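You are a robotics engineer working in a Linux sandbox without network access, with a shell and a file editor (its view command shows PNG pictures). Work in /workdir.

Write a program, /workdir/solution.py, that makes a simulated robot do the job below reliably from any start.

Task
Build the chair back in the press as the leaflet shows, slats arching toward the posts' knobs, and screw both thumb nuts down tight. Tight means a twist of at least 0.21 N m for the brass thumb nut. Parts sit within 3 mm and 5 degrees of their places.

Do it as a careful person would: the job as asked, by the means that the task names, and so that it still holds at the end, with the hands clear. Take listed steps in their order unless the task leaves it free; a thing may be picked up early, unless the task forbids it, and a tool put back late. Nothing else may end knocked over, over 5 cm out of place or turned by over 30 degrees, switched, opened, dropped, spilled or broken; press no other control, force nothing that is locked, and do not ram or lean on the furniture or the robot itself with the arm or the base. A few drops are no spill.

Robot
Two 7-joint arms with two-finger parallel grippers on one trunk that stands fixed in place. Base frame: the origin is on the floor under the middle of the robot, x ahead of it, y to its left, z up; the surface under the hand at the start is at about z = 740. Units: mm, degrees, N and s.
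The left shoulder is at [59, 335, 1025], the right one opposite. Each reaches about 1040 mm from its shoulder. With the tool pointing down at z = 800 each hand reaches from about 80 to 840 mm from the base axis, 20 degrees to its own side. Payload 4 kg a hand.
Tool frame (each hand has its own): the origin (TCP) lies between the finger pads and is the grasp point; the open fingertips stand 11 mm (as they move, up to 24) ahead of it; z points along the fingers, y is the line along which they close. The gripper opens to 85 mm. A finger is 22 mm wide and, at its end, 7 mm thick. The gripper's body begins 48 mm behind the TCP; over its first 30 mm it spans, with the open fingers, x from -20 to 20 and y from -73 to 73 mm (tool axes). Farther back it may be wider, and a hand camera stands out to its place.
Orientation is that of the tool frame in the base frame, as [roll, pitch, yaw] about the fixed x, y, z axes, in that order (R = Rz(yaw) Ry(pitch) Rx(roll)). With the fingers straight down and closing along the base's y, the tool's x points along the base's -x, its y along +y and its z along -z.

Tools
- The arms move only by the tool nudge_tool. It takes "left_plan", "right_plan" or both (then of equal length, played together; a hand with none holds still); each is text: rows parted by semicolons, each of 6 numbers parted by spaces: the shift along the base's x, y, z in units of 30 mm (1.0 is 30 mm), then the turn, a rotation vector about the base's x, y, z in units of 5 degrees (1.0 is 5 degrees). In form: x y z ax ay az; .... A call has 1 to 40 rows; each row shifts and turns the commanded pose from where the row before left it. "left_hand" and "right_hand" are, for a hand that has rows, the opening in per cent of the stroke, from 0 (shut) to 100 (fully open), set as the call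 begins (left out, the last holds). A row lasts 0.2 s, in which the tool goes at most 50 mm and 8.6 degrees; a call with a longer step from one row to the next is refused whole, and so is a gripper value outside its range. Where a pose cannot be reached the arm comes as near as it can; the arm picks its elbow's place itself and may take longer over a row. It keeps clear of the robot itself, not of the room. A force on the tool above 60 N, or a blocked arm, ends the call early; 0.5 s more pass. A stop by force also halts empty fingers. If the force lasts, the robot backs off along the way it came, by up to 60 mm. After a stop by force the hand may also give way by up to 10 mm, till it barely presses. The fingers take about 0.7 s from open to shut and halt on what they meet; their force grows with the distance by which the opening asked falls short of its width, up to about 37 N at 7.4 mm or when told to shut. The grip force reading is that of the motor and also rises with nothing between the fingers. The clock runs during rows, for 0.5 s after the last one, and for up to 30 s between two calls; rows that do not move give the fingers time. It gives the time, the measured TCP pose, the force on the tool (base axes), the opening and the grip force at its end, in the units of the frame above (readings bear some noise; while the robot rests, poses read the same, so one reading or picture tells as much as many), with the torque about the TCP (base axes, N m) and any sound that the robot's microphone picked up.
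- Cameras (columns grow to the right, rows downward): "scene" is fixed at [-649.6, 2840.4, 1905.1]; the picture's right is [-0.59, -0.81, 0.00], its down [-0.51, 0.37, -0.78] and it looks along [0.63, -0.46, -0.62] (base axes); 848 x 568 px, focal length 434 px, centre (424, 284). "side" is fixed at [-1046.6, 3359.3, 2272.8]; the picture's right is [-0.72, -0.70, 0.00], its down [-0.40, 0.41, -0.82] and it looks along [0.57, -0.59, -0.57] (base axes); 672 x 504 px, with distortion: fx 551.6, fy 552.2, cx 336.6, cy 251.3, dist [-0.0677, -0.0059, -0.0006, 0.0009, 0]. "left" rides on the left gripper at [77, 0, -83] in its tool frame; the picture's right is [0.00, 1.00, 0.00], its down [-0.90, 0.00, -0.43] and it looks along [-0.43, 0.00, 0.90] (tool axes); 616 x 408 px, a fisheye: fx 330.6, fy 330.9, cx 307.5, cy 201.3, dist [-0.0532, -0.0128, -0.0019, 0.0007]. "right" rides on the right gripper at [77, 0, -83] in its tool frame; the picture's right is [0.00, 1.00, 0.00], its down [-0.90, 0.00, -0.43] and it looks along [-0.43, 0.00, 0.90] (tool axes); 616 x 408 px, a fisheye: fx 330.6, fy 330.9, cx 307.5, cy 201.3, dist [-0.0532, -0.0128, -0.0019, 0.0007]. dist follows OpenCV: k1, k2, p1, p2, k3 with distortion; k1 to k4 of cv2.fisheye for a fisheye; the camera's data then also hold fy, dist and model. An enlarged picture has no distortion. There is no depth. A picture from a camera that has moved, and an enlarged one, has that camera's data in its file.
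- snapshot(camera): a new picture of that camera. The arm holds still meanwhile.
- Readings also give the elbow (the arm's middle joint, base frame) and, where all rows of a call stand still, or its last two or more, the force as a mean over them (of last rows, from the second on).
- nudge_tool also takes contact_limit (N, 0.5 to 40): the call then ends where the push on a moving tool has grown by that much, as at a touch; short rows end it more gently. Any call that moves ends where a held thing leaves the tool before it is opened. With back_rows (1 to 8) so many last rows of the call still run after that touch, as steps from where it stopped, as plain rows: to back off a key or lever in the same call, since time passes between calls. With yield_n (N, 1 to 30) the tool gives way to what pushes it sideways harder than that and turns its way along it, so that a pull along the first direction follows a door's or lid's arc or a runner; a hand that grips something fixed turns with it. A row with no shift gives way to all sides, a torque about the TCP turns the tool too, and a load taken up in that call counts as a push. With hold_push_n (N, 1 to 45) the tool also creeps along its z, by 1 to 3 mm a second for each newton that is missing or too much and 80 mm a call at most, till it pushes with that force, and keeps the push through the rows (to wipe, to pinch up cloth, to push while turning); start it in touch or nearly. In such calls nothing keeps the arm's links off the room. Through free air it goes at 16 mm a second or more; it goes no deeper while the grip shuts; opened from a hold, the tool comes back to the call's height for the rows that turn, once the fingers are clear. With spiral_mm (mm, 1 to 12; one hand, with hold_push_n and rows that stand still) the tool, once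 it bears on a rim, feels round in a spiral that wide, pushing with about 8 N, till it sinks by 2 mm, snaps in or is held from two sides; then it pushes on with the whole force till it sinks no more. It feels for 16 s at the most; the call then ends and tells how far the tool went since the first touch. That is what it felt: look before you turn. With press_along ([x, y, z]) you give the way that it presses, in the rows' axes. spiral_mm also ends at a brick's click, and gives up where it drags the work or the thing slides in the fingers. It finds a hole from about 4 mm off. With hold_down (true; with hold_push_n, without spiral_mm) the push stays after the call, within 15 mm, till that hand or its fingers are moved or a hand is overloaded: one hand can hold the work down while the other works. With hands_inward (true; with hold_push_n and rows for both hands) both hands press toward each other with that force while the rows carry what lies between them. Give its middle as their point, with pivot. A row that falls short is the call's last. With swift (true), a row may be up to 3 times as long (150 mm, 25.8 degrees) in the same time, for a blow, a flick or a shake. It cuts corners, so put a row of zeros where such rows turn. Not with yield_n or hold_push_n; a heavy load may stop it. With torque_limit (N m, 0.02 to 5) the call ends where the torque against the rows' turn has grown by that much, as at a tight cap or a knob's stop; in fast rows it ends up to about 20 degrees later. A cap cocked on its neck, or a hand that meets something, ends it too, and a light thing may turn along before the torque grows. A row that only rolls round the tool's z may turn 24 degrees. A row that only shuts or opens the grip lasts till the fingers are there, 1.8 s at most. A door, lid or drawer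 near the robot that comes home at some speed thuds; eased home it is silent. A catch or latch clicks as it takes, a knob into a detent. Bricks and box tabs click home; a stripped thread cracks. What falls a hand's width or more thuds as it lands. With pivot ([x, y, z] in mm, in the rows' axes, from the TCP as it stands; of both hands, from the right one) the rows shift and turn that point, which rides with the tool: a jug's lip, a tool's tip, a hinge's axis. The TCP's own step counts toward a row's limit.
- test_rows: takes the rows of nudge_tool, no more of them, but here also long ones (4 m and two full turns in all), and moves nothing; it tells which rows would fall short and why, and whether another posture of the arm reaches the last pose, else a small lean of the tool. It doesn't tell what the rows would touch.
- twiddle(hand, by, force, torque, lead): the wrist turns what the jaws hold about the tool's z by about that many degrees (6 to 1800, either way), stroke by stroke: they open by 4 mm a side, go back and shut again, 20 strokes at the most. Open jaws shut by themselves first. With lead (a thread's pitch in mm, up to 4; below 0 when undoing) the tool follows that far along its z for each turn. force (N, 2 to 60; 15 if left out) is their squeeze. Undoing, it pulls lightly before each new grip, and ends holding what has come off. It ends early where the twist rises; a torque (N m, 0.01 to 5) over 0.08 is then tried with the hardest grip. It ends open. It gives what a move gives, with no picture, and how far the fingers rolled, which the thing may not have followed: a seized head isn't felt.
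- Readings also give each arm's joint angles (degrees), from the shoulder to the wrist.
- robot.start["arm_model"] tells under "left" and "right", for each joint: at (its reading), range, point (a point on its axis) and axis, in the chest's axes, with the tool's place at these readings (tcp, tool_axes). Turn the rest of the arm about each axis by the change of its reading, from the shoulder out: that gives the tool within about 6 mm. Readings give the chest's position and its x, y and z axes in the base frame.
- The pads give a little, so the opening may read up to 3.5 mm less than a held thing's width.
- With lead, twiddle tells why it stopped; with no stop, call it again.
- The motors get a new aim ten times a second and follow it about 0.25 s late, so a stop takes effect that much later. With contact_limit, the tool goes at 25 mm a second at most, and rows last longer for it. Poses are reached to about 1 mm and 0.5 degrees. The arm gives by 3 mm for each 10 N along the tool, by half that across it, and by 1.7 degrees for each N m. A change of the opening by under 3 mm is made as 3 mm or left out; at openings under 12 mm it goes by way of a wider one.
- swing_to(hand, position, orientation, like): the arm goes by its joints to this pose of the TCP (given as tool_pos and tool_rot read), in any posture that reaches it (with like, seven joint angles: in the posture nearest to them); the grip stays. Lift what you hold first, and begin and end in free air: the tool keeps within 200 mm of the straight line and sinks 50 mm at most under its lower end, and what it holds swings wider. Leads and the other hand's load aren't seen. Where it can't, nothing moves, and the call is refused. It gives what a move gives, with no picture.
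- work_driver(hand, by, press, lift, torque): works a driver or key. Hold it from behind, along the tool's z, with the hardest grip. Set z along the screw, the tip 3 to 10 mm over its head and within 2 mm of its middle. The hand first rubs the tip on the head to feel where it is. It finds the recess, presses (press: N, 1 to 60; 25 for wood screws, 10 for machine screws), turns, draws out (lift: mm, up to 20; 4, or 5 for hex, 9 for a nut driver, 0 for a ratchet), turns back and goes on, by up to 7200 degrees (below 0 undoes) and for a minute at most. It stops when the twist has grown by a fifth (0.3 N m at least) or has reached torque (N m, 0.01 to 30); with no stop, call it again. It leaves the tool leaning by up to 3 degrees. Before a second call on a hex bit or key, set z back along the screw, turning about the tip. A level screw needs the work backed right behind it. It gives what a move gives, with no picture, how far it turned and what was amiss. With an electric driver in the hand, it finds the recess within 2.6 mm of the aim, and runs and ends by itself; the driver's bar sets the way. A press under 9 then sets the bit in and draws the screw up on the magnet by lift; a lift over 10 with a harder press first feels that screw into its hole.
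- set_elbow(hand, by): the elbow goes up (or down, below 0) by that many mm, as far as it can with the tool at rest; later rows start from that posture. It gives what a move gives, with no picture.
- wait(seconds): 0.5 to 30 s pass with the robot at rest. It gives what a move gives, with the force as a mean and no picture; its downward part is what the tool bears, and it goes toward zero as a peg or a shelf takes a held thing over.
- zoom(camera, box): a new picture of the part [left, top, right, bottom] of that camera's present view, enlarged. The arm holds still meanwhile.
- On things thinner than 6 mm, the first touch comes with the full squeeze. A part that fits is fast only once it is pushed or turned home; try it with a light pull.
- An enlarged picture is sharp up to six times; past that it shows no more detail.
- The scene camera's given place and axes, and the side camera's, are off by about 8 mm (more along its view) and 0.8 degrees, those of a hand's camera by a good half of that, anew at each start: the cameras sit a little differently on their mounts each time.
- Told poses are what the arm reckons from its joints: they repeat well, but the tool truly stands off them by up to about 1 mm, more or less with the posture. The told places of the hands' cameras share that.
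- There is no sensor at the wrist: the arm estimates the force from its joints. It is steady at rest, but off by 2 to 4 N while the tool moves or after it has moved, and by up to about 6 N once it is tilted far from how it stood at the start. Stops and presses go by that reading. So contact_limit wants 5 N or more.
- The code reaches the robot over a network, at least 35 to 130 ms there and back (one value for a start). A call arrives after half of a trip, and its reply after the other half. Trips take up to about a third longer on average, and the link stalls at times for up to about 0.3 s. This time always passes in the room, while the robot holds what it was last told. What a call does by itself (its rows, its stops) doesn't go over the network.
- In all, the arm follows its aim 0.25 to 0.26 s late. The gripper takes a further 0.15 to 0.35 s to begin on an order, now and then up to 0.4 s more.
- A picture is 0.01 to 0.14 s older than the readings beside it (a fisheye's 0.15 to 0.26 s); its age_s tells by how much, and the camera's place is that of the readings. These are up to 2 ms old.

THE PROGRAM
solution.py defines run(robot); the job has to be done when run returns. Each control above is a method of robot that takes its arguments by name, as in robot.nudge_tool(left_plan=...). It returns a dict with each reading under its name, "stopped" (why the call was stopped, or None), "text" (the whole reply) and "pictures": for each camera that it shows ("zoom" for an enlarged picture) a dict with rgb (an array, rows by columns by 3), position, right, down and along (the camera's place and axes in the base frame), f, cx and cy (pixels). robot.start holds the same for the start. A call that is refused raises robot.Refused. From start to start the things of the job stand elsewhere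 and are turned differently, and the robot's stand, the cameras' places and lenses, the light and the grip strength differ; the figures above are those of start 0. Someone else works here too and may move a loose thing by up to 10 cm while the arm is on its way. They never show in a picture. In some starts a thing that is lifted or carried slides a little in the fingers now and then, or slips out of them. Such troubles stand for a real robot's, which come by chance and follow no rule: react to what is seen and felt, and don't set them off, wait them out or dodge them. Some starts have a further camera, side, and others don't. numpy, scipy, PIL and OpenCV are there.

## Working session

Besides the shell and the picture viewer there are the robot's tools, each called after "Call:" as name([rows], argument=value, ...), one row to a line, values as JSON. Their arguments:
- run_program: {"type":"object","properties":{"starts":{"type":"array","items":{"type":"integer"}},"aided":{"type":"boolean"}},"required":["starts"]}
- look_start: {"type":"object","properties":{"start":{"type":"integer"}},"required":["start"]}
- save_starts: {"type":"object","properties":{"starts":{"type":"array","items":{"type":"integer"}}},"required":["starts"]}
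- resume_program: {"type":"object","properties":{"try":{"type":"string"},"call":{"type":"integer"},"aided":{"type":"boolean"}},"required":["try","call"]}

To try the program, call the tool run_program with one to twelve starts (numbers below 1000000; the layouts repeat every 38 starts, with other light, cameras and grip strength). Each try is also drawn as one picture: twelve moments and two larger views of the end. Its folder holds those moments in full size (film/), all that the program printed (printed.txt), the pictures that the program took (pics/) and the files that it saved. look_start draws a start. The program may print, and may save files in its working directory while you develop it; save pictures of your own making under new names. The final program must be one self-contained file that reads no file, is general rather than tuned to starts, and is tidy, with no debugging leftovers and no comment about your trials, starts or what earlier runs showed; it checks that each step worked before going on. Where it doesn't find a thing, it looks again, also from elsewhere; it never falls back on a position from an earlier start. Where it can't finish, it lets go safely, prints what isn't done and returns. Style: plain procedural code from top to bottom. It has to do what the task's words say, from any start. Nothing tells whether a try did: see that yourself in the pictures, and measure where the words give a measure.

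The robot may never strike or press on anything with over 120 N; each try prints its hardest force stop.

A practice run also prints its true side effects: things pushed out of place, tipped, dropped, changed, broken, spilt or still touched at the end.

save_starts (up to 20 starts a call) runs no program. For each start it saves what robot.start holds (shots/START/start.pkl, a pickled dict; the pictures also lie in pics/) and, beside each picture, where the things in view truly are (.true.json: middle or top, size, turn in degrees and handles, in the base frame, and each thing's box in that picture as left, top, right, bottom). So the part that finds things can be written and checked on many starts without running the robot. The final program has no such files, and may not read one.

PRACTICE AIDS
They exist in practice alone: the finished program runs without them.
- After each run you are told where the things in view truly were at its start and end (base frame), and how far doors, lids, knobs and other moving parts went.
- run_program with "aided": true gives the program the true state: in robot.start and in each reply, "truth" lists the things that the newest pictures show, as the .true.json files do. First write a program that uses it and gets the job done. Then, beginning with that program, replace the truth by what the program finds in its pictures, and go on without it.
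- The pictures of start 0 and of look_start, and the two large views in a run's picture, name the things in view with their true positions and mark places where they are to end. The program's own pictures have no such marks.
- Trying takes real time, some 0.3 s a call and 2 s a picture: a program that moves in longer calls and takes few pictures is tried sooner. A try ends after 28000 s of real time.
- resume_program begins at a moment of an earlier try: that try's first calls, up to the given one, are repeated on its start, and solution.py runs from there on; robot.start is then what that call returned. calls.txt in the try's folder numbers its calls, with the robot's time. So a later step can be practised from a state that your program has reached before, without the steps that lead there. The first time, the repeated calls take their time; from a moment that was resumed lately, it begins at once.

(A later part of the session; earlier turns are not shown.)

```bash
cd /workdir && cat src/a_geom.py src/b_arm.py src/c_fit.py src/d_look.py
```

```text
import itertools
from collections import namedtuple

import cv2
import numpy as np
from scipy.ndimage import gaussian_filter1d
from scipy.spatial import ConvexHull
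from scipy.spatial.distance import cdist
from scipy.spatial.transform import Rotation

# ---------------------------------------------------------------- poses (4x4, mm and degrees)

UP = np.array([0.0, 0.0, 1.0])


def frame(at=(0, 0, 0), turn=(0, 0, 0)):
    pose = np.eye(4)
    pose[:3, :3] = Rotation.from_rotvec(np.radians(turn)).as_matrix()
    pose[:3, 3] = at
    return pose


def shift(x=0.0, y=0.0, z=0.0):
    return frame((x, y, z))


def turn(x=0.0, y=0.0, z=0.0):
    return frame(turn=(x, y, z))


def inv(pose):
    return np.linalg.inv(pose)


def apply(pose, points):
    return np.asarray(points, float) @ pose[:3, :3].T + pose[:3, 3]


def nudged(pose, step):
    """The pose shifted by step[:3] and turned about its origin by step[3:], both in base axes."""
    out = turn(*step[3:]) @ pose
    out[:3, 3] = pose[:3, 3] + step[:3]
    return out


def gap(start, end):
    """The step that takes one pose to another."""
    spin = Rotation.from_matrix(end[:3, :3] @ start[:3, :3].T).as_rotvec(degrees=True)
    return np.r_[end[:3, 3] - start[:3, 3], spin]


def size(vector):
    return float(np.linalg.norm(vector))


def unit(vectors):
    vectors = np.asarray(vectors, float)
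    return vectors / np.maximum(np.linalg.norm(vectors, axis=-1, keepdims=True), 1e-9)


def yaw_of(pose):
    return float(np.degrees(np.arctan2(pose[1, 0], pose[0, 0])))


def tilt_of(pose):
    return float(np.degrees(np.arccos(np.clip(pose[2, 2], -1, 1))))


def aim(at, heading, pitch):
    """A tool pose whose fingers point `pitch` off straight down toward `heading`, camera on top."""
    return frame(at) @ turn(z=heading) @ turn(y=-pitch) @ turn(x=180)


# ---------------------------------------------------------------- shapes of the parts


def box(x0, x1, y0, y1, z0, z1):
    return np.array(list(itertools.product((x0, x1), (y0, y1), (z0, z1))), float)


def ring(radius, z, x=0.0, y=0.0, sides=24):
    angle = np.arange(sides) * 2 * np.pi / sides
    return np.c_[x + radius * np.cos(angle), y + radius * np.sin(angle), np.full(sides, z)]


def lathe(profile, x=0.0, y=0.0, sides=24):
    return np.vstack([ring(radius, z, x, y, sides) for radius, z in profile])


def rectangle(half_x, half_y, z, x=0.0, y=0.0):
    return np.array([[x + a * half_x, y + b * half_y, z] for a, b in ((1, 1), (-1, 1), (-1, -1), (1, -1))])


def shape(solids, marks=(), spacing=2.0):
    """A part made of convex solids (point sets) and marks (closed lines, seen where they run counterclockwise).

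    Its edges are kept as sample points, each with the edge's direction and the normals of the two
    faces that meet there."""
    planes, edges = [], []
    for points in solids:
        hull = ConvexHull(points)
        planes.append(np.unique(hull.equations.round(6), axis=0))
        for face, (corners, neighbours) in enumerate(zip(hull.simplices, hull.neighbors)):
            for k, other in enumerate(neighbours):
                one, two = hull.equations[face, :3], hull.equations[other, :3]
                if other > face and one @ two < 0.99995:
                    edges.append((points[corners[k - 1]], points[corners[k - 2]], one, two, one @ two < 0.88))
    for line in marks:
        normal = unit(np.cross(line[1] - line[0], line[2] - line[1]))
        edges += [(a, b, normal, normal, True) for a, b in zip(line, np.roll(line, 1, axis=0))]
    rows = []
    for a, b, one, two, sharp in edges:
        length = size(b - a)
        count = int(np.clip(round(length / spacing), 1, 12 + length / spacing / 3))
        rows += [np.r_[a + (b - a) * (k + 0.5) / count, (b - a) / length, one, two, sharp] for k in range(count)]
    rows = np.array(rows)

    def solid_at(points):
        return np.any([(points @ each[:, :3].T + each[:, 3]).max(axis=1) < 0 for each in planes], axis=0)

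    points, one, two = rows[:, :3], 0.3 * rows[:, 6:9], 0.3 * rows[:, 9:12]
    if len(solids) > 1:
        seam = (solid_at(points + one - two) | solid_at(points - one + two)) & ~solid_at(points + one + two)
        rows = rows[~(seam & (np.abs((one * two).sum(axis=1)) < 0.04))]
    return {"solids": solids, "planes": planes, "points": rows[:, :3], "along": rows[:, 3:6],
            "one": rows[:, 6:9], "two": rows[:, 9:12], "sharp": rows[:, 12] > 0}


def joined(things, radius=np.inf):
    """Several parts (shape, pose) as one, with only those edges that lie within a radius of its origin."""
    out = {key: np.vstack([part[key] @ pose[:3, :3].T for part, pose in things]) for key in ("along", "one", "two")}
    out["points"] = np.vstack([apply(pose, part["points"]) for part, pose in things])
    out["sharp"] = np.hstack([part["sharp"] for part, _ in things])
    out = {key: rows[np.linalg.norm(out["points"], axis=1) < radius] for key, rows in out.items()}
    return dict(out, planes=[planes @ inv(pose) for part, pose in things for planes in part["planes"]])
# ---------------------------------------------------------------- the robot and its arms

HANDS = ("right", "left")
OTHER = {"left": "right", "right": "left"}
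SIDE = {"left": 1, "right": -1}
UPPER_ARM, FOREARM, WRIST = 420.8, 314.4, 309.5
PARKED = {"left": np.array([-35.0, -20, 0, 95, 0, 80, 0]), "right": np.array([0.0, -25, 0, 90, 0, 85, 0])}
NOW = {}      # the robot and its latest readings
AIM = {}      # the pose that each tool was last told to take
NOTHING = np.zeros((0, 4))
LOAD = {"left": NOTHING, "right": NOTHING}      # balls round what a hand holds, in its frame
CHANCE = np.random.default_rng(0)


class Trouble(Exception):
    """A step did not work out."""


def call(control, **arguments):
    reply = getattr(NOW["robot"], control)(**arguments)
    NOW.update(reply)
    return reply


def tool(hand):
    pose = shift(*NOW[hand + "_tool_pos"])
    pose[:3, :3] = Rotation.from_euler("xyz", NOW[hand + "_tool_rot"], degrees=True).as_matrix()
    return pose


def joints(hand):
    return np.array(NOW[hand + "_joint angles"], float)


def opening(hand):
    return NOW[hand + "_gripper_width"]


def chain(hand, angles):
    """For each posture, a point on each joint's axis, the axes, and the tool's pose."""
    model, angles = NOW["arm_model"][hand], np.atleast_2d(angles)
    spin = np.tile(np.array(NOW["chest axes"], float).T, (len(angles), 1, 1))
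    place = np.tile(np.array(NOW["chest position"], float), (len(angles), 1))
    points, axes = np.zeros((2, len(angles), 7, 3))
    for k, (point, axis) in enumerate(zip(np.array(model["point"]), unit(model["axis"]))):
        points[:, k], axes[:, k] = spin @ point + place, spin @ axis
        spin = spin @ Rotation.from_rotvec(np.radians(angles[:, k:k + 1] - model["at"][k]) * axis).as_matrix()
        place = points[:, k] - spin @ point
    poses = np.tile(np.eye(4), (len(angles), 1, 1))
    poses[:, :3, :3] = spin @ Rotation.from_matrix(np.array(model["tool_axes"]).T).as_matrix()
    poses[:, :3, 3] = spin @ np.array(model["tcp"]) + place
    return points, axes, poses


def jacobian(points, axes, poses):
    """Tool speeds for each joint's speed: shifts in units of 300 mm, turns in radians."""
    return np.concatenate([np.cross(axes, poses[:, None, :3, 3] - points) / 300, axes], axis=2).transpose(0, 2, 1)


def settle(hand, angles, pose, rounds=3):
    """Bring the tool from nearby postures to the pose by the least change; also tells which got there."""
    for _ in range(rounds):
        points, axes, poses = chain(hand, angles)
        error = np.c_[(pose[:3, 3] - poses[:, :3, 3]) / 300,
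                      Rotation.from_matrix(pose[:3, :3] @ poses[:, :3, :3].transpose(0, 2, 1)).as_rotvec()]
        speeds = jacobian(points, axes, poses)
        back = speeds.transpose(0, 2, 1)
        angles = angles + np.degrees(back @ np.linalg.solve(speeds @ back + 1e-5 * np.eye(6), error[..., None]))[..., 0]
    return angles, np.linalg.norm(error, axis=1) < 0.004


def shoulder_of(hand):
    return np.array(NOW["arm_model"][hand]["point"][1]) @ NOW["chest axes"] + NOW["chest position"]


def stretch(hand, poses):
    """How far the wrist would be from the shoulder."""
    return np.linalg.norm(poses[..., :3, 3] - WRIST * poses[..., :3, 2] - shoulder_of(hand), axis=-1)


def postures(hand, pose):
    """Postures all round the elbow's circle that put the tool at the pose."""
    _, axes, rest = chain(hand, np.zeros(7))
    shoulder, wrist = shoulder_of(hand), pose[:3, 3] - WRIST * pose[:3, 2]
    span, line = size(wrist - shoulder), unit(wrist - shoulder)
    if not 250 < span < UPPER_ARM + FOREARM - 3:
        return np.zeros((0, 7))
    along = (UPPER_ARM ** 2 - FOREARM ** 2 + span ** 2) / (2 * span)
    aside = unit(np.cross(line, UP))
    swivel = np.radians(np.arange(-96, 97, 12))[:, None]
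    elbow = along * line + np.sqrt(UPPER_ARM ** 2 - along ** 2) * (
        np.cos(swivel) * np.cross(aside, line) + np.sin(swivel) * aside)
    upper, fore = unit(elbow), unit(wrist - shoulder - elbow)
    hinge = unit(np.cross(upper, fore))
    first = Rotation.from_matrix(np.stack([np.cross(hinge, upper), hinge, upper], axis=2))
    second = Rotation.from_matrix(np.stack([np.cross(hinge, fore), hinge, fore], axis=2))
    last = second.inv() * Rotation.from_matrix(pose[:3, :3] @ rest[0, :3, :3].T)
    bend = np.degrees(np.arccos((upper * fore).sum(axis=1)))
    ways = [[angles, angles * (1, -1, 1) + (180, 0, 180)]
            for angles in (part.as_euler("ZYZ", degrees=True) for part in (first, last))]
    angles = np.vstack([np.c_[a, bend, b] for a in ways[0] for b in ways[1]])
    angles, there = settle(hand, (angles * np.round(axes[0].sum(axis=1)) + 180) % 360 - 180, pose, 5)
    return angles[there & (slack(hand, angles) > 0)]


def limits(hand):
    """The ranges that the joints are kept in; the wrist is never bent backward."""
    low, high = np.array(NOW["arm_model"][hand]["range"]).T
    return (np.maximum(low + 6, (-130, -32, -130, 0, -130, 2, -180)),
            np.minimum(high - 6, (130, 120, 130, 180, 130, 120, 180)))


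def slack(hand, angles):
    """How many degrees the nearest joint is from where it should stop."""
    low, high = limits(hand)
    return np.minimum(angles - low, high - angles).min(axis=-1)


def strain(hand, angles):
    """A cost that grows near the joints' stops and where the arm is nimble in too few ways."""
    nimble = np.linalg.svd(jacobian(*chain(hand, angles)), compute_uv=False)[:, -1]
    return (np.maximum(0, 1 - slack(hand, angles) / 20) ** 2 * 3 + np.maximum(0, 1 - nimble / 0.3) ** 2 * 5)


def between(start, end, length, angle):
    """Poses from after the start to the end, no farther apart than the length and the angle."""
    step = gap(start, end)
    count = int(max(1, np.ceil(size(step[:3]) / length), np.ceil(size(step[3:]) / angle)))
    return [nudged(start, step * (k + 1) / count) for k in range(count)]


# ---------------------------------------------------------------- keeping clear of things


def fingertip(width):
    """How far the fingertips stand ahead of the grasp point."""
    return np.sqrt(57.5 ** 2 - (width / 2 - 5.7) ** 2) - 33.0


def hand_balls(width):
    """Balls (x, y, z, radius) that cover the gripper and the wrist, in the tool's frame."""
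    tip, half = fingertip(width), width / 2
    finger = [(x, half + 4, tip - z, 4) for x in (-7.5, 0, 7.5) for z in (3.5, 11, 19)]
    finger += [(x, half + out, tip - z, r) for x in (-5, 5) for out, z, r in ((7, 29, 7), (13, 42, 12), (22, 52, 13))]
    finger += [(0, 30 + half / 2, -58, 17), (0, 50 + half / 5, -75, 17), (0, 18, -68, 22)]
    finger += [(-42, 10, -92, 18), (-42, 10, -110, 18), (55, 22, -152, 30)]
    body = [(0, 0, -110, 44), (80, 0, -98, 27)]
    body += [(0, 0, z, 52) for z in (-170, -215, -260)]
    return np.array(finger + [(x, -y, z, r) for x, y, z, r in finger] + body)


def carried(poses, balls):
    return np.einsum("nij,kj->nki", poses[:, :3, :3], balls[:, :3]) + poses[:, None, :3, 3]


def arm_balls(hand, angles, width, load):
    """The centres, for each posture, and the radii of balls that cover an arm with its load."""
    points, _, poses = chain(hand, angles)
    share = np.linspace(0, 1, 7)[None, 1:, None]
    links = [points[:, a, None] + share * (points[:, b, None] - points[:, a, None]) for a, b in ((1, 3), (3, 5))]
    balls = np.vstack([hand_balls(width), load])
    radii = np.r_[62, 62, 62, 62, 66, 82, 62, 58, 58, 58, 58, 66, balls[:, 3]]
    return np.concatenate(links + [carried(poses, balls)], axis=1), radii


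def room_for(centres, radii, blocks):
    """For each set of balls, the least distance to any of the blocks (pose, half sizes)."""
    least = np.full(len(centres), 60.0)
    low, high = centres.min(axis=0) - radii[:, None] - 60, centres.max(axis=0) + radii[:, None] + 60
    for pose, half in blocks:
        extent = np.abs(pose[:3, :3]) @ half
        near = ((high > pose[:3, 3] - extent) & (low < pose[:3, 3] + extent)).all(axis=1)
        if near.any():
            out = np.abs((centres[:, near] - pose[:3, 3]) @ pose[:3, :3]) - half
            distance = np.linalg.norm(np.maximum(out, 0), axis=2) + np.minimum(out.max(axis=2), 0)
            least = np.minimum(least, (distance - radii[near]).min(axis=1))
    return least


def apart(hand, angles, width, load, others):
    """For each posture, the least distance to the other arm in any of its postures."""
    centres, radii = arm_balls(hand, angles, width, load)
    big = (radii > 16) | (np.arange(len(radii)) >= len(radii) - len(load))
    least = np.full(len(centres), 200.0)
    for posture in others:
        theirs, their_radii = arm_balls(OTHER[hand], posture, opening(OTHER[hand]), LOAD[OTHER[hand]])
        distance = (cdist(centres[:, big].reshape(-1, 3), theirs[0]) - their_radii).min(axis=1)
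        least = np.minimum(least, (distance.reshape(len(centres), -1) - radii[big]).min(axis=1) - 55)
    return least


def room(hand, angles, width, load, blocks, others=None):
    """For each posture, the least distance to the blocks, to the arm's own upper part and to the other arm.

    The other arm is taken as it stands, unless postures are given for it."""
    centres, radii = arm_balls(hand, angles, width, load)
    big = np.flatnonzero((radii > 16) | (np.arange(len(radii)) >= len(radii) - len(load)))[10:]
    own = np.linalg.norm(centres[:, big, None] - centres[:, None, :4], axis=3) - radii[big, None]
    return np.min([room_for(centres, radii, blocks), own.min(axis=(1, 2)) - 55,
                   apart(hand, angles, width, load, [joints(OTHER[hand])] if others is None else others)], axis=0)


def tracks_along(hand, angles, path, width, blocks):
    """For those postures from which the tool can follow the path: how the joints would go, and the strain."""
    tracks, cost = angles[:, None], np.zeros(len(angles))
    for pose in [path[0]] + [pose for a, b in zip(path, path[1:]) for pose in between(a, b, 35, 8)]:
        if len(tracks):
< truncated lines 343-502 >
... [nudged(AIM[hand], 0.8 * short)], rest=1)
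# ---------------------------------------------------------------- fitting shapes to pictures

MOUNT_ERROR = {"left": np.zeros(6), "right": np.zeros(6)}
SURE = 0.45      # how sure a fit must be to count


def camera_of(shot, error=None):
    """The true pose of the camera that took a picture: x to the right, y down, z along its view."""
    error = MOUNT_ERROR[shot["hand"]] if error is None else error
    return shot["told"] @ frame(error[:3], error[3:])


def project(shot, points, error=None):
    local = apply(inv(camera_of(shot, error)), points)
    if shot.get("model") != "fisheye":
        return local[..., :2] / np.maximum(local[..., 2:], 1.0) * shot["f"] + (shot["cx"], shot["cy"])
    radius = np.maximum(np.hypot(local[..., 0], local[..., 1]), 1e-9)
    angle = np.minimum(np.arctan2(radius, local[..., 2]), 1.5)
    bent = angle * np.polyval(np.r_[shot["dist"][::-1], 1.0], angle ** 2)
    return local[..., :2] * (bent / radius)[..., None] * (shot["f"], shot["fy"]) + (shot["cx"], shot["cy"])


def in_picture(shot, points):
    pixels, ahead = project(shot, points), unit(apply(inv(camera_of(shot)), points))[..., 2]
    return ((pixels > 3) & (pixels < np.array(shot["size"]) - 4)).all(axis=-1) & (ahead > 0.55)


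def hidden(points, eye, things):
    """Which of the points cannot be seen from the eye for the things (shape, pose) in between."""
    out = np.zeros(len(points), bool)
    starts = points + 3.0 * unit(eye - points)
    for part, pose in things:
        back = inv(pose)
        start, end = apply(back, starts), apply(back, eye)
        for planes in part["planes"]:
            near = start @ planes[:, :3].T + planes[:, 3] + 0.05
            far = end @ planes[:, :3].T + planes[:, 3] + 0.05
            cross = near / np.where(np.abs(near - far) < 1e-9, 1e-9, near - far)
            enter = np.where(near > 0, np.where(far > 0, 2.0, cross), 0.0).max(axis=1)
            leave = np.where((near <= 0) & (far > 0), cross, 1.0).min(axis=1)
            out |= enter < leave
    return out


def behind(points, eye, balls):
    """Which of the points lie behind any of the balls (x, y, z, radius), seen from the eye."""
    ahead = unit(points - eye) @ (balls[:, :3] - eye).T
    passed = ((balls[:, :3] - eye) ** 2).sum(axis=1) - ahead ** 2 < balls[:, 3] ** 2
    return (passed & (ahead > 0) & (ahead < np.linalg.norm(points - eye, axis=1)[:, None])).any(axis=1)


def visible_edges(part, pose, shot, others):
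    """Indices of the part's edge samples that should show in the picture, and how plainly each should."""
    eye = camera_of(shot)[:3, 3]
    view = unit(apply(inv(pose), eye) - part["points"])
    one, two = (view * part["one"]).sum(axis=1), (view * part["two"]).sum(axis=1)
    outline = (one > 0) != (two > 0)
    crease = part["sharp"] & (np.minimum(one, two) > 0.12)
    index = np.flatnonzero((outline | crease) & (np.abs((view * part["along"]).sum(axis=1)) < 0.995))
    points = apply(pose, part["points"][index])
    clear = in_picture(shot, points) & ~behind(points, eye, shot["arms"])
    index = index[clear][~hidden(points[clear], eye, [(part, pose)] + list(others))]
    return index, np.select([outline[index], one[index] == two[index]], [1.0, 0.5], 0.15)


def edge_profiles(part, pose, shot, others, reach):
    """How much the picture looks like an edge at offsets (mm) across each visible edge sample."""
    index, plain = visible_edges(part, pose, shot, others)
    if len(index) < 3:
        return None
    points = apply(pose, part["points"][index])
    pixels = project(shot, points)
    along = unit(project(shot, points + 0.3 * part["along"][index] @ pose[:3, :3].T) - pixels)
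    across = along[:, ::-1] * (1, -1)
    ray = points - camera_of(shot)[:3, 3]
    aside = unit(np.cross(ray, part["along"][index] @ pose[:3, :3].T))
    scale = np.abs(((project(shot, points + aside) - pixels) * across).sum(axis=1))
    pitch = max(0.7 / np.median(scale), reach / 60)
    offsets = np.arange(-np.ceil(reach / pitch) - 4, np.ceil(reach / pitch) + 5) * pitch
    line = pixels[:, None] + across[:, None] * (offsets[None] * scale[:, None])[..., None]
    colour = 0.0
    for slide in (-1.2, -0.6, 0.0, 0.6, 1.2):
        spot = (line + along[:, None] * np.maximum(1.0, 0.5 * scale)[:, None, None] * slide).astype(np.float32)
        colour = colour + cv2.remap(shot["tone"], spot[..., 0], spot[..., 1], cv2.INTER_LINEAR,
                                    borderMode=cv2.BORDER_REPLICATE) / 5
    slope = np.linalg.norm(gaussian_filter1d(colour, 1.2, axis=1, order=1), axis=2)
    peak = (slope[:, 1:-1] > slope[:, :-2]) & (slope[:, 1:-1] >= slope[:, 2:])
    rows, columns = np.nonzero(peak)
    before, here, after = (slope[rows, columns + k] for k in range(3))
    where = offsets[columns + 1] + pitch * 0.5 * (before - after) / (before - 2 * here + after)
    strength = here ** 2 / (here ** 2 + 0.03 ** 2)
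    keep = strength > 0.05
    return {"shot": shot, "local": part["points"][index], "pixels": pixels, "across": across / scale[:, None],
            "rows": rows[keep], "where": where[keep], "strength": strength[keep], "pitch": pitch, "plain": plain}


def offsets_of(profile, pose, error=None):
    """How far (mm) each sample would move across its edge with the part at this pose."""
    moved = project(profile["shot"], apply(pose, profile["local"]), error) - profile["pixels"]
    return (moved * profile["across"]).sum(axis=1)


def pull_of(profile, offsets, width):
    """For each sample, the way to the best edge near its offset and how much that edge counts."""
    away = profile["where"] - offsets[profile["rows"]]
    weight = profile["strength"] * np.exp(-0.5 * (away / max(width, 0.8 * profile["pitch"])) ** 2)
    order = np.argsort(weight)
    way, best = np.zeros(len(offsets)), np.zeros(len(offsets))
    way[profile["rows"][order]], best[profile["rows"][order]] = away[order], weight[order]
    return way, best


def scan(profiles, slopes, steps, width):
    """The edge support at each of many small steps of the pose."""
    support = np.zeros(len(steps))
    for profile, slope in zip(profiles, slopes):
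        cell = max(width, profile["pitch"]) / 2
        half = int(np.abs(profile["where"]).max(initial=1.0) / cell) + 6
        table = np.zeros((len(slope), 2 * half + 1), np.float32)
        for k in range(-4, 5):
            column = np.round(profile["where"] / cell).astype(int) + k
            value = profile["strength"] * np.exp(-0.125 * (column - profile["where"] / cell) ** 2)
            np.maximum.at(table, (profile["rows"], column + half), value)
        some = np.arange(0, len(slope), 1 + len(slope) // 400)
        column = np.clip(np.round(slope[some] @ steps.T / cell).astype(int) + half, 0, 2 * half)
        support += table[some[:, None], column].sum(axis=0) * len(slope) / len(some)
    return support


def fit(part, pose, shots, free, others=(), scanned=3):
    """Fit a part's pose to pictures; gives the pose, how sure it is (0 to 1) and the evidence in all.

    `free` holds the ways in which the pose may be off: rows of shift and turn in base axes, each
    as long as the largest error expected. The first `scanned` of them are searched through. The
    first two are shifts, and it is sure only if the edges that fix either of them were found."""
    free = np.array(free, float)
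    total = np.zeros(len(free))
    for width in (None, 0.6, 0.35, 0.2):
        reach = 2.5
        if width is None:
            corners = part["points"]
            spans = np.array([np.linalg.norm(apply(nudged(pose, way), corners) - apply(pose, corners), axis=1).max()
                              for way in free[:scanned]])
            reach = max(reach, size(spans))
        profiles = [p for p in (edge_profiles(part, pose, shot, others, reach) for shot in shots) if p]
        if not profiles:
            return pose, 0.0, -np.inf
        slopes = [np.array([offsets_of(p, nudged(pose, 0.01 * way)) * 100 for way in free]).T for p in profiles]
        step = np.zeros(len(free))
        if width is None:
            width = max(0.5, float(spans.prod() / 1200) ** (1 / scanned))
            axes = [np.linspace(-1, 1, 2 * int(np.ceil(span / width)) + 1) for span in spans]
            steps = np.zeros((int(np.prod([len(a) for a in axes])), len(free)))
            steps[:, :scanned] = np.array(np.meshgrid(*axes)).reshape(scanned, -1).T
            support = scan(profiles, slopes, steps, width)
            step = steps[np.argmax(support * (1 - 0.03 * (steps ** 2).sum(axis=1)))]
        for _ in range(6):
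            pulls = [pull_of(p, slope @ step, width) for p, slope in zip(profiles, slopes)]
            way, weight = np.hstack([w for w, _ in pulls]), np.hstack([w for _, w in pulls])
            slope = np.vstack(slopes)
            step = step + np.linalg.solve(slope.T @ (slope * weight[:, None]) + 2 * np.eye(len(free)),
                                          slope.T @ (way * weight) - 2 * (total + step))
        pose, total = nudged(pose, step @ free), total + step
    found = np.hstack([pull_of(p, slope @ step, 0.5)[1] for p, slope in zip(profiles, slopes)])
    plain = np.hstack([p["plain"] for p in profiles])
    fixing = np.vstack(slopes)[:, :2] / np.linalg.norm(free[:2, :3], axis=1).clip(1) * np.sqrt(plain)[:, None]
    shares = np.linalg.solve(fixing.T @ fixing + 2 * np.eye(2), fixing.T @ (fixing * found[:, None]) + np.eye(2))
    return pose, float(np.linalg.eigvals(shares).real.min()), float((found - 0.35) @ plain)


def fit_near_or_far(part, pose, shots, ways, others):
    """Fit a part that is most likely close to the pose; `ways` gives the ways for a spread (mm)."""
    near, far = (fit(part, pose, shots, ways(spread), others) for spread in (4, 13))
    return far if far[1] > SURE and far[2] > near[2] + 0.1 * abs(near[2]) + 6 else near
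# ---------------------------------------------------------------- taking pictures

LENS = {}      # for each hand, its camera's data and that camera's pose in the tool's frame


def arms_in_view(hand, pose):
    """Balls that cover what a hand's camera may see of the robot with the tool at the pose."""
    balls = hand_balls(opening(hand))
    balls = balls[(balls[:, 2] > -95) & (balls[:, 0] < 50)]
    other = OTHER[hand]
    centres, radii = arm_balls(other, joints(other), opening(other), NOTHING)
    return np.vstack([np.c_[apply(pose, balls[:, :3]), balls[:, 3]], np.c_[centres[0], radii]])


def as_shot(picture, hand):
    tone = np.log(cv2.GaussianBlur(picture["rgb"].astype(np.float32), (0, 0), 0.6) + 25.0)
    return dict(picture, hand=hand, told=tool(hand) @ LENS[hand]["mount"], tone=tone, size=tone.shape[1::-1],
                tool=tool(hand), arms=arms_in_view(hand, tool(hand)))


def first_shot(hand):
    """The picture that a hand's camera took at the start, which also tells its lens and its mount."""
    picture = NOW["robot"].start["pictures"][hand]
    told = shift(*picture["position"])
    told[:3, :3] = Rotation.from_matrix(np.c_[picture["right"], picture["down"], picture["along"]]).as_matrix()
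    LENS[hand] = dict(picture, hand=hand, size=picture["rgb"].shape[1::-1], mount=inv(tool(hand)) @ told)
    return as_shot(picture, hand)


def planned_shot(hand, pose=None):
    """Without its pixels, the picture that a hand's camera would take with the tool here or at the pose."""
    pose = tool(hand) if pose is None else pose
    return dict(LENS[hand], told=pose @ LENS[hand]["mount"], arms=arms_in_view(hand, pose))


def snapshot(hand):
    return as_shot(call("snapshot", camera=hand)["pictures"][hand], hand)


def enlarge(hand, points, margin=8.0):
    """Enlarged pictures of those of the points that are in view, with a margin (mm) round them."""
    whole = planned_shot(hand)
    points = points[in_picture(whole, points)]
    if not len(points):
        return []
    pixels = project(whole, points)
    spans, middle = np.ptp(pixels, axis=0), (pixels.min(axis=0) + pixels.max(axis=0)) / 2
    if spans.max() > 300:
        side = (pixels > middle)[:, np.argmax(spans)]
        return enlarge(hand, points[side], margin) + enlarge(hand, points[~side], margin)
    nearest = np.linalg.norm(points - whole["told"][:3, 3], axis=1).min()
    half = np.clip(spans.max() / 2 + margin * whole["f"] / nearest, 45, min(whole["size"]) / 2 - 2)
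    middle = np.clip(middle, half, np.array(whole["size"]) - 1 - half)
    reply = call("zoom", camera=hand, box=[int(v) for v in np.r_[middle - half, middle + half]])
    return [as_shot(reply["pictures"]["zoom"], hand)]


def in_sight(hand, part, pose, others, tool_pose=None):
    """The points of a part's edges that a hand's camera sees with the tool here or at the given pose."""
    return apply(pose, part["points"][visible_edges(part, pose, planned_shot(hand, tool_pose), others)[0]])


def view_cost(hand, poses, points, toward, distance):
    """How poorly tool poses show the points, seen from about that distance on the side `toward`."""
    cameras = poses @ LENS[hand]["mount"]
    local = np.einsum("nji,nkj->nki", cameras[:, :3, :3], points[None] - cameras[:, None, :3, 3])
    radius = np.maximum(np.hypot(local[..., 0], local[..., 1]), 1e-6)
    off = np.degrees(np.arctan2(radius, local[..., 2])) / radius
    side, down = np.abs(local[..., 0] * off), local[..., 1] * off
    fingers = np.minimum(down - 3, np.maximum(side - 11, down - 26))
    outside = np.maximum(np.maximum(side - 44, -down - 28), np.maximum(fingers, 0)).max(axis=1)
    away = cameras[:, :3, 3] - points.mean(axis=0)
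    angle = np.degrees(np.arccos(np.clip(unit(away) @ unit(toward), -1, 1)))
    return outside + 20 * np.maximum(0, poses[:, 2, 2] + 0.25) + (angle / 16) ** 2 + (np.log(np.linalg.norm(away, axis=1) / distance) / 0.28) ** 2


def viewpoint(hand, points, toward, distance, blocks, others):
    """The best posture for looking at the points, clear of the other arm in the given postures, or None."""
    here, (low, high) = joints(hand), limits(hand)
    usual = CHANCE.normal((0, 25, 0, 95, 0, 55, 0), (50, 25, 40, 30, 50, 35, 90), (2500, 7))
    angles = np.vstack([here, CHANCE.normal(here, 25, (1500, 7)), usual])
    for spread in (16, 11, 8, 5, 3, 0):
        angles = np.clip(angles, low + 2, high - 2)
        cost = view_cost(hand, chain(hand, angles)[2], points, toward, distance)
        cost += np.abs(angles - here).max(axis=1) / 60 + (np.abs(angles - here).max(axis=1) > 0.5) * 0.4
        order = np.argsort(cost)[:250]
        angles, cost = angles[order], cost[order]
        cost += np.maximum(0, 30 - room(hand, angles, 85, NOTHING, blocks, [])) / 2
        cost += np.maximum(0, 45 - apart(hand, angles, 85, NOTHING, others)) / 3
        cost += np.maximum(0, 1 - slack(hand, angles) / 20) ** 2
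        best = angles[np.argsort(cost)[:30]]
        angles = np.vstack([best, CHANCE.normal(np.repeat(best, 40, axis=0), spread)])
    return best[0] if room(hand, best[0], 85, NOTHING, blocks, others)[0] > 15 else None
```

Call:
run_program(starts=[39,42,65,73,75,46], aided=true)

```text
start 39: the program ran to its end; ended at 40 s after 43 calls; force stops 0; side effects: none; picture: runs/042_start39/film.png
truly, at the start (base frame, mm): ash chair post middle [561.0, -47.0, 754.0], turned -90.0 degrees; ash chair post middle [624.0, -101.0, 754.0], turned -91.0 degrees; short oak rung middle [617.0, 385.0, 818.0], turned -105.0 degrees; short oak rung middle [670.0, 371.0, 818.0], turned -105.0 degrees; short oak rung middle [723.0, 356.0, 818.0], turned -105.0 degrees; arched cherry slat middle [598.0, 316.0, 818.0], turned -105.0 degrees; arched cherry slat middle [651.0, 301.0, 818.0], turned -105.0 degrees; arched cherry slat middle [705.0, 287.0, 818.0], turned -105.0 degrees; walnut saddle block middle [542.0, -288.0, 752.0], turned -94.0 degrees; walnut saddle block middle [527.0, -366.0, 752.0], turned -126.0 degrees; press bar middle [691.0, -89.0, 750.0], turned -91.0 degrees; steel washer middle [785.0, -344.0, 756.0], turned -103.0 degrees; steel washer middle [769.0, -412.0, 756.0], turned -103.0 degrees; brass thumb nut middle [633.0, -411.0, 747.0], turned -8.0 degrees; brass thumb nut middle [503.0, -145.0, 747.0], turned -143.0 degrees; walnut hand knob middle [558.0, 530.0, 748.0], turned -90.0 degrees
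truly, at the end (base frame, mm): ash chair post middle [561.0, -47.0, 754.0], turned -90.0 degrees; ash chair post middle [624.0, -101.0, 754.0], turned -91.0 degrees; short oak rung middle [617.0, 385.0, 818.0], turned -105.0 degrees; short oak rung middle [670.0, 371.0, 818.0], turned -105.0 degrees; short oak rung middle [723.0, 356.0, 818.0], turned -105.0 degrees; arched cherry slat middle [598.0, 316.0, 818.0], turned -105.0 degrees; arched cherry slat middle [651.0, 301.0, 818.0], turned -105.0 degrees; arched cherry slat middle [705.0, 287.0, 818.0], turned -105.0 degrees; walnut saddle block middle [542.0, -288.0, 752.0], turned -94.0 degrees; walnut saddle block middle [527.0, -366.0, 752.0], turned -126.0 degrees; press bar middle [691.0, -89.0, 750.0], turned -91.0 degrees; steel washer middle [785.0, -344.0, 756.0], turned -103.0 degrees; steel washer middle [769.0, -412.0, 756.0], turned -103.0 degrees; brass thumb nut middle [633.0, -411.0, 747.0], turned -8.0 degrees; brass thumb nut middle [503.0, -145.0, 747.0], turned -143.0 degrees; parts block middle [662.0, 339.0, 751.0], turned -105.0 degrees
~~~^^^^^^
  File "solution.py", line 2224, in wrap
    try: r=fn(*a,**k)
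           ~~^^^^^^^^
  File "solution.py", line 1563, in look_over
    fits = [fit(PARTS["post"], each, shots, on_table(5, 1), things_but(name)) for each in poses]
            ~~~^^^^^^^^^^^^^^^^^^^^^^^^^^^^^^^^^^^^^^^^^^^^^^^^^^^^^^^^^^^^^^
  File "solution.py", line 2212, in fit
    name=f.f_locals.get('each') or f.f_locals.get('name') or ''; NFIT[0]+=1
         ^^^^^^^^^^^^^^^^^^^^^^^^^^^^^^^^^^^^^^^^^^^^^^^^^^^^^^
ValueError: The truth value of an array with more than one element is ambiguous. Use a.any() or a.all()

start 42: the program ran to its end; ended at 42 s after 43 calls; force stops 0; side effects: none; picture: runs/042_start42/film.png
truly, at the start (base frame, mm): ash chair post middle [485.0, -1.0, 754.0], turned -88.0 degrees; ash chair post middle [593.0, -47.0, 754.0], turned -91.0 degrees; short oak rung middle [565.0, 401.0, 818.0], turned -120.0 degrees; short oak rung middle [613.0, 374.0, 818.0], turned -120.0 degrees; short oak rung middle [661.0, 347.0, 818.0], turned -120.0 degrees; arched cherry slat middle [529.0, 339.0, 818.0], turned -120.0 degrees; arched cherry slat middle [577.0, 311.0, 818.0], turned -120.0 degrees; arched cherry slat middle [625.0, 284.0, 818.0], turned -120.0 degrees; walnut saddle block middle [873.0, -462.0, 752.0], turned -132.0 degrees; walnut saddle block middle [625.0, -392.0, 752.0], turned -90.0 degrees; press bar middle [661.0, -56.0, 750.0], turned -88.0 degrees; steel washer middle [728.0, -367.0, 756.0], turned -98.0 degrees; steel washer middle [719.0, -436.0, 756.0], turned -98.0 degrees; brass thumb nut middle [594.0, -328.0, 747.0], turned 54.0 degrees; brass thumb nut middle [507.0, -468.0, 747.0], turned -125.0 degrees
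truly, at the end (base frame, mm): ash chair post middle [485.0, -1.0, 754.0], turned -88.0 degrees; ash chair post middle [593.0, -47.0, 754.0], turned -91.0 degrees; short oak rung middle [565.0, 401.0, 818.0], turned -120.0 degrees; short oak rung middle [613.0, 374.0, 818.0], turned -120.0 degrees; short oak rung middle [661.0, 347.0, 818.0], turned -120.0 degrees; arched cherry slat middle [529.0, 339.0, 818.0], turned -120.0 degrees; arched cherry slat middle [577.0, 311.0, 818.0], turned -120.0 degrees; arched cherry slat middle [625.0, 284.0, 818.0], turned -120.0 degrees; walnut saddle block middle [873.0, -462.0, 752.0], turned -132.0 degrees; walnut saddle block middle [625.0, -392.0, 752.0], turned -90.0 degrees; press bar middle [661.0, -56.0, 750.0], turned -88.0 degrees; steel washer middle [728.0, -367.0, 756.0], turned -98.0 degrees; steel washer middle [719.0, -436.0, 756.0], turned -98.0 degrees; brass thumb nut middle [594.0, -328.0, 747.0], turned 54.0 degrees; brass thumb nut middle [507.0, -468.0, 747.0], turned -125.0 degrees; leaflet middle [935.0, -162.0, 873.0], turned -99.0 degrees
~~~^^^^^^
  File "solution.py", line 2224, in wrap
    try: r=fn(*a,**k)
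           ~~^^^^^^^^
  File "solution.py", line 1563, in look_over
    fits = [fit(PARTS["post"], each, shots, on_table(5, 1), things_but(name)) for each in poses]
            ~~~^^^^^^^^^^^^^^^^^^^^^^^^^^^^^^^^^^^^^^^^^^^^^^^^^^^^^^^^^^^^^^
  File "solution.py", line 2212, in fit
    name=f.f_locals.get('each') or f.f_locals.get('name') or ''; NFIT[0]+=1
         ^^^^^^^^^^^^^^^^^^^^^^^^^^^^^^^^^^^^^^^^^^^^^^^^^^^^^^
ValueError: The truth value of an array with more than one element is ambiguous. Use a.any() or a.all()

start 65: the program ran to its end; ended at 36 s after 38 calls; force stops 0; side effects: none; picture: runs/042_start65/film.png
truly, at the start (base frame, mm): ash chair post middle [455.0, 35.0, 754.0], turned -98.0 degrees; ash chair post middle [552.0, -75.0, 754.0], turned -92.0 degrees; short oak rung middle [550.0, 364.0, 818.0], turned -66.0 degrees; short oak rung middle [600.0, 387.0, 818.0], turned -66.0 degrees; short oak rung middle [650.0, 409.0, 818.0], turned -66.0 degrees; arched cherry slat middle [579.0, 298.0, 818.0], turned -66.0 degrees; arched cherry slat middle [629.0, 321.0, 818.0], turned -66.0 degrees; arched cherry slat middle [680.0, 343.0, 818.0], turned -66.0 degrees; walnut saddle block middle [489.0, -269.0, 752.0], turned 6.0 degrees; walnut saddle block middle [576.0, -326.0, 752.0], turned -127.0 degrees; press bar middle [611.0, -24.0, 750.0], turned -91.0 degrees; steel washer middle [740.0, -360.0, 756.0], turned -81.0 degrees; steel washer middle [751.0, -429.0, 756.0], turned -81.0 degrees; brass thumb nut middle [589.0, -416.0, 747.0], turned 161.0 degrees; brass thumb nut middle [524.0, -399.0, 747.0], turned -178.0 degrees
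truly, at the end (base frame, mm): ash chair post middle [455.0, 35.0, 754.0], turned -98.0 degrees; ash chair post middle [552.0, -75.0, 754.0], turned -92.0 degrees; short oak rung middle [550.0, 364.0, 818.0], turned -66.0 degrees; short oak rung middle [600.0, 387.0, 818.0], turned -66.0 degrees; short oak rung middle [650.0, 409.0, 818.0], turned -66.0 degrees; arched cherry slat middle [579.0, 298.0, 818.0], turned -66.0 degrees; arched cherry slat middle [629.0, 321.0, 818.0], turned -66.0 degrees; arched cherry slat middle [680.0, 343.0, 818.0], turned -66.0 degrees; walnut saddle block middle [489.0, -269.0, 752.0], turned 6.0 degrees; walnut saddle block middle [576.0, -326.0, 752.0], turned -127.0 degrees; press bar middle [611.0, -24.0, 750.0], turned -91.0 degrees; steel washer middle [740.0, -360.0, 756.0], turned -81.0 degrees; steel washer middle [751.0, -429.0, 756.0], turned -81.0 degrees; brass thumb nut middle [589.0, -416.0, 747.0], turned 161.0 degrees; brass thumb nut middle [524.0, -399.0, 747.0], turned -178.0 degrees; leaflet middle [935.0, -193.0, 873.0], turned -87.0 degrees
~~~^^^^^^
  File "solution.py", line 2224, in wrap
    try: r=fn(*a,**k)
           ~~^^^^^^^^
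  File "solution.py", line 1563, in look_over
    fits = [fit(PARTS["post"], each, shots, on_table(5, 1), things_but(name)) for each in poses]
            ~~~^^^^^^^^^^^^^^^^^^^^^^^^^^^^^^^^^^^^^^^^^^^^^^^^^^^^^^^^^^^^^^
  File "solution.py", line 2212, in fit
    name=f.f_locals.get('each') or f.f_locals.get('name') or ''; NFIT[0]+=1
         ^^^^^^^^^^^^^^^^^^^^^^^^^^^^^^^^^^^^^^^^^^^^^^^^^^^^^^
ValueError: The truth value of an array with more than one element is ambiguous. Use a.any() or a.all()

start 73: the program ran to its end; ended at 265 s after 221 calls; force stops 0; side effects: none; picture: runs/042_start73/film.png
truly, at the start (base frame, mm): ash chair post middle [443.0, -17.0, 754.0], turned 100.0 degrees; ash chair post middle [542.0, -32.0, 754.0], turned -90.0 degrees; short oak rung middle [543.0, 428.0, 818.0], turned -89.0 degrees; short oak rung middle [598.0, 429.0, 818.0], turned -89.0 degrees; short oak rung middle [653.0, 430.0, 818.0], turned -89.0 degrees; arched cherry slat middle [545.0, 356.0, 818.0], turned -89.0 degrees; arched cherry slat middle [600.0, 357.0, 818.0], turned -89.0 degrees; arched cherry slat middle [655.0, 358.0, 818.0], turned -89.0 degrees; walnut saddle block middle [748.0, -317.0, 752.0], turned -37.0 degrees; walnut saddle block middle [421.0, -396.0, 752.0], turned -149.0 degrees; press bar middle [610.0, 52.0, 750.0], turned -92.0 degrees; steel washer middle [598.0, -291.0, 756.0], turned -71.0 degrees; steel washer middle [621.0, -357.0, 756.0], turned -71.0 degrees; brass thumb nut middle [484.0, -301.0, 747.0], turned -109.0 degrees; brass thumb nut middle [501.0, -389.0, 747.0], turned 46.0 degrees; washer rest middle [609.0, -324.0, 747.0], turned -71.0 degrees
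truly, at the end (base frame, mm): ash chair post middle [443.0, -17.0, 754.0], turned 100.0 degrees; ash chair post middle [542.0, -32.0, 754.0], turned -90.0 degrees; short oak rung middle [543.0, 428.0, 818.0], turned -89.0 degrees; short oak rung middle [598.0, 429.0, 818.0], turned -89.0 degrees; short oak rung middle [653.0, 430.0, 818.0], turned -89.0 degrees; arched cherry slat middle [545.0, 356.0, 818.0], turned -89.0 degrees; arched cherry slat middle [600.0, 357.0, 818.0], turned -89.0 degrees; arched cherry slat middle [655.0, 358.0, 818.0], turned -89.0 degrees; walnut saddle block middle [748.0, -317.0, 752.0], turned -37.0 degrees; walnut saddle block middle [421.0, -396.0, 752.0], turned -149.0 degrees; press bar middle [610.0, 52.0, 750.0], turned -92.0 degrees; steel washer middle [598.0, -291.0, 756.0], turned -71.0 degrees; steel washer middle [621.0, -357.0, 756.0], turned -71.0 degrees; brass thumb nut middle [484.0, -301.0, 747.0], turned -109.0 degrees; brass thumb nut middle [501.0, -389.0, 747.0], turned 46.0 degrees; leaflet middle [912.0, -183.0, 873.0], turned -91.0 degrees
~~~^^^^^^
  File "solution.py", line 2224, in wrap
    try: r=fn(*a,**k)
           ~~^^^^^^^^
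  File "solution.py", line 1563, in look_over
    fits = [fit(PARTS["post"], each, shots, on_table(5, 1), things_but(name)) for each in poses]
            ~~~^^^^^^^^^^^^^^^^^^^^^^^^^^^^^^^^^^^^^^^^^^^^^^^^^^^^^^^^^^^^^^
  File "solution.py", line 2212, in fit
    name=f.f_locals.get('each') or f.f_locals.get('name') or ''; NFIT[0]+=1
         ^^^^^^^^^^^^^^^^^^^^^^^^^^^^^^^^^^^^^^^^^^^^^^^^^^^^^^
ValueError: The truth value of an array with more than one element is ambiguous. Use a.any() or a.all()

start 75: the program ran to its end; ended at 38 s after 44 calls; force stops 0; side effects: none; picture: runs/042_start75/film.png
truly, at the start (base frame, mm): ash chair post middle [456.0, 90.0, 754.0], turned -90.0 degrees; ash chair post middle [513.0, -40.0, 754.0], turned -90.0 degrees; short oak rung middle [519.0, 438.0, 818.0], turned -79.0 degrees; short oak rung middle [573.0, 448.0, 818.0], turned -79.0 degrees; short oak rung middle [627.0, 458.0, 818.0], turned -79.0 degrees; arched cherry slat middle [532.0, 367.0, 818.0], turned -79.0 degrees; arched cherry slat middle [587.0, 377.0, 818.0], turned -79.0 degrees; arched cherry slat middle [641.0, 388.0, 818.0], turned -79.0 degrees; walnut saddle block middle [437.0, -164.0, 752.0], turned -2.0 degrees; walnut saddle block middle [479.0, -392.0, 752.0], turned -98.0 degrees; press bar middle [605.0, 7.0, 750.0], turned -96.0 degrees; steel washer middle [666.0, -325.0, 756.0], turned -75.0 degrees; steel washer middle [684.0, -393.0, 756.0], turned -75.0 degrees; brass thumb nut middle [577.0, -399.0, 747.0], turned 32.0 degrees; brass thumb nut middle [507.0, -317.0, 747.0], turned -146.0 degrees
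truly, at the end (base frame, mm): ash chair post middle [456.0, 90.0, 754.0], turned -90.0 degrees; ash chair post middle [513.0, -40.0, 754.0], turned -90.0 degrees; short oak rung middle [519.0, 438.0, 818.0], turned -79.0 degrees; short oak rung middle [573.0, 448.0, 818.0], turned -79.0 degrees; short oak rung middle [627.0, 458.0, 818.0], turned -79.0 degrees; arched cherry slat middle [532.0, 367.0, 818.0], turned -79.0 degrees; arched cherry slat middle [587.0, 377.0, 818.0], turned -79.0 degrees; arched cherry slat middle [641.0, 388.0, 818.0], turned -79.0 degrees; walnut saddle block middle [437.0, -164.0, 752.0], turned -2.0 degrees; walnut saddle block middle [479.0, -392.0, 752.0], turned -98.0 degrees; press bar middle [605.0, 7.0, 750.0], turned -96.0 degrees; steel washer middle [666.0, -325.0, 756.0], turned -75.0 degrees; steel washer middle [684.0, -393.0, 756.0], turned -75.0 degrees; brass thumb nut middle [577.0, -399.0, 747.0], turned 32.0 degrees; brass thumb nut middle [507.0, -317.0, 747.0], turned -146.0 degrees; parts block middle [579.0, 416.0, 751.0], turned -79.0 degrees
~~~^^^^^^
  File "solution.py", line 2224, in wrap
    try: r=fn(*a,**k)
           ~~^^^^^^^^
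  File "solution.py", line 1563, in look_over
    fits = [fit(PARTS["post"], each, shots, on_table(5, 1), things_but(name)) for each in poses]
            ~~~^^^^^^^^^^^^^^^^^^^^^^^^^^^^^^^^^^^^^^^^^^^^^^^^^^^^^^^^^^^^^^
  File "solution.py", line 2212, in fit
    name=f.f_locals.get('each') or f.f_locals.get('name') or ''; NFIT[0]+=1
         ^^^^^^^^^^^^^^^^^^^^^^^^^^^^^^^^^^^^^^^^^^^^^^^^^^^^^^
ValueError: The truth value of an array with more than one element is ambiguous. Use a.any() or a.all()

start 46: the program ran to its end; ended at 38 s after 43 calls; force stops 0; side effects: none; picture: runs/042_start46/film.png
truly, at the start (base frame, mm): ash chair post middle [370.0, -21.0, 754.0], turned -88.0 degrees; ash chair post middle [440.0, -75.0, 754.0], turned -89.0 degrees; short oak rung middle [453.0, 297.0, 818.0], turned -60.0 degrees; short oak rung middle [501.0, 325.0, 818.0], turned -60.0 degrees; short oak rung middle [548.0, 352.0, 818.0], turned -60.0 degrees; arched cherry slat middle [489.0, 235.0, 818.0], turned -60.0 degrees; arched cherry slat middle [536.0, 262.0, 818.0], turned -60.0 degrees; arched cherry slat middle [584.0, 289.0, 818.0], turned -60.0 degrees; walnut saddle block middle [411.0, -406.0, 752.0], turned 55.0 degrees; walnut saddle block middle [757.0, -498.0, 752.0], turned -99.0 degrees; press bar middle [509.0, -116.0, 750.0], turned -86.0 degrees; steel washer middle [545.0, -419.0, 756.0], turned -88.0 degrees; steel washer middle [547.0, -489.0, 756.0], turned -88.0 degrees; brass thumb nut middle [337.0, -326.0, 747.0], turned -27.0 degrees; brass thumb nut middle [382.0, -484.0, 747.0], turned -21.0 degrees
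truly, at the end (base frame, mm): ash chair post middle [370.0, -21.0, 754.0], turned -88.0 degrees; ash chair post middle [440.0, -75.0, 754.0], turned -89.0 degrees; short oak rung middle [453.0, 297.0, 818.0], turned -60.0 degrees; short oak rung middle [501.0, 325.0, 818.0], turned -60.0 degrees; short oak rung middle [548.0, 352.0, 818.0], turned -60.0 degrees; arched cherry slat middle [489.0, 235.0, 818.0], turned -60.0 degrees; arched cherry slat middle [536.0, 262.0, 818.0], turned -60.0 degrees; arched cherry slat middle [584.0, 289.0, 818.0], turned -60.0 degrees; walnut saddle block middle [411.0, -406.0, 752.0], turned 55.0 degrees; walnut saddle block middle [757.0, -498.0, 752.0], turned -99.0 degrees; press bar middle [509.0, -116.0, 750.0], turned -86.0 degrees; steel washer middle [545.0, -419.0, 756.0], turned -88.0 degrees; steel washer middle [547.0, -489.0, 756.0], turned -88.0 degrees; brass thumb nut middle [337.0, -326.0, 747.0], turned -27.0 degrees; brass thumb nut middle [382.0, -484.0, 747.0], turned -21.0 degrees; leaflet middle [822.0, -216.0, 873.0], turned -86.0 degrees
~~~^^^^^^
  File "solution.py", line 2224, in wrap
    try: r=fn(*a,**k)
           ~~^^^^^^^^
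  File "solution.py", line 1563, in look_over
    fits = [fit(PARTS["post"], each, shots, on_table(5, 1), things_but(name)) for each in poses]
            ~~~^^^^^^^^^^^^^^^^^^^^^^^^^^^^^^^^^^^^^^^^^^^^^^^^^^^^^^^^^^^^^^
  File "solution.py", line 2212, in fit
    name=f.f_locals.get('each') or f.f_locals.get('name') or ''; NFIT[0]+=1
         ^^^^^^^^^^^^^^^^^^^^^^^^^^^^^^^^^^^^^^^^^^^^^^^^^^^^^^
ValueError: The truth value of an array with more than one element is ambiguous. Use a.any() or a.all()
```

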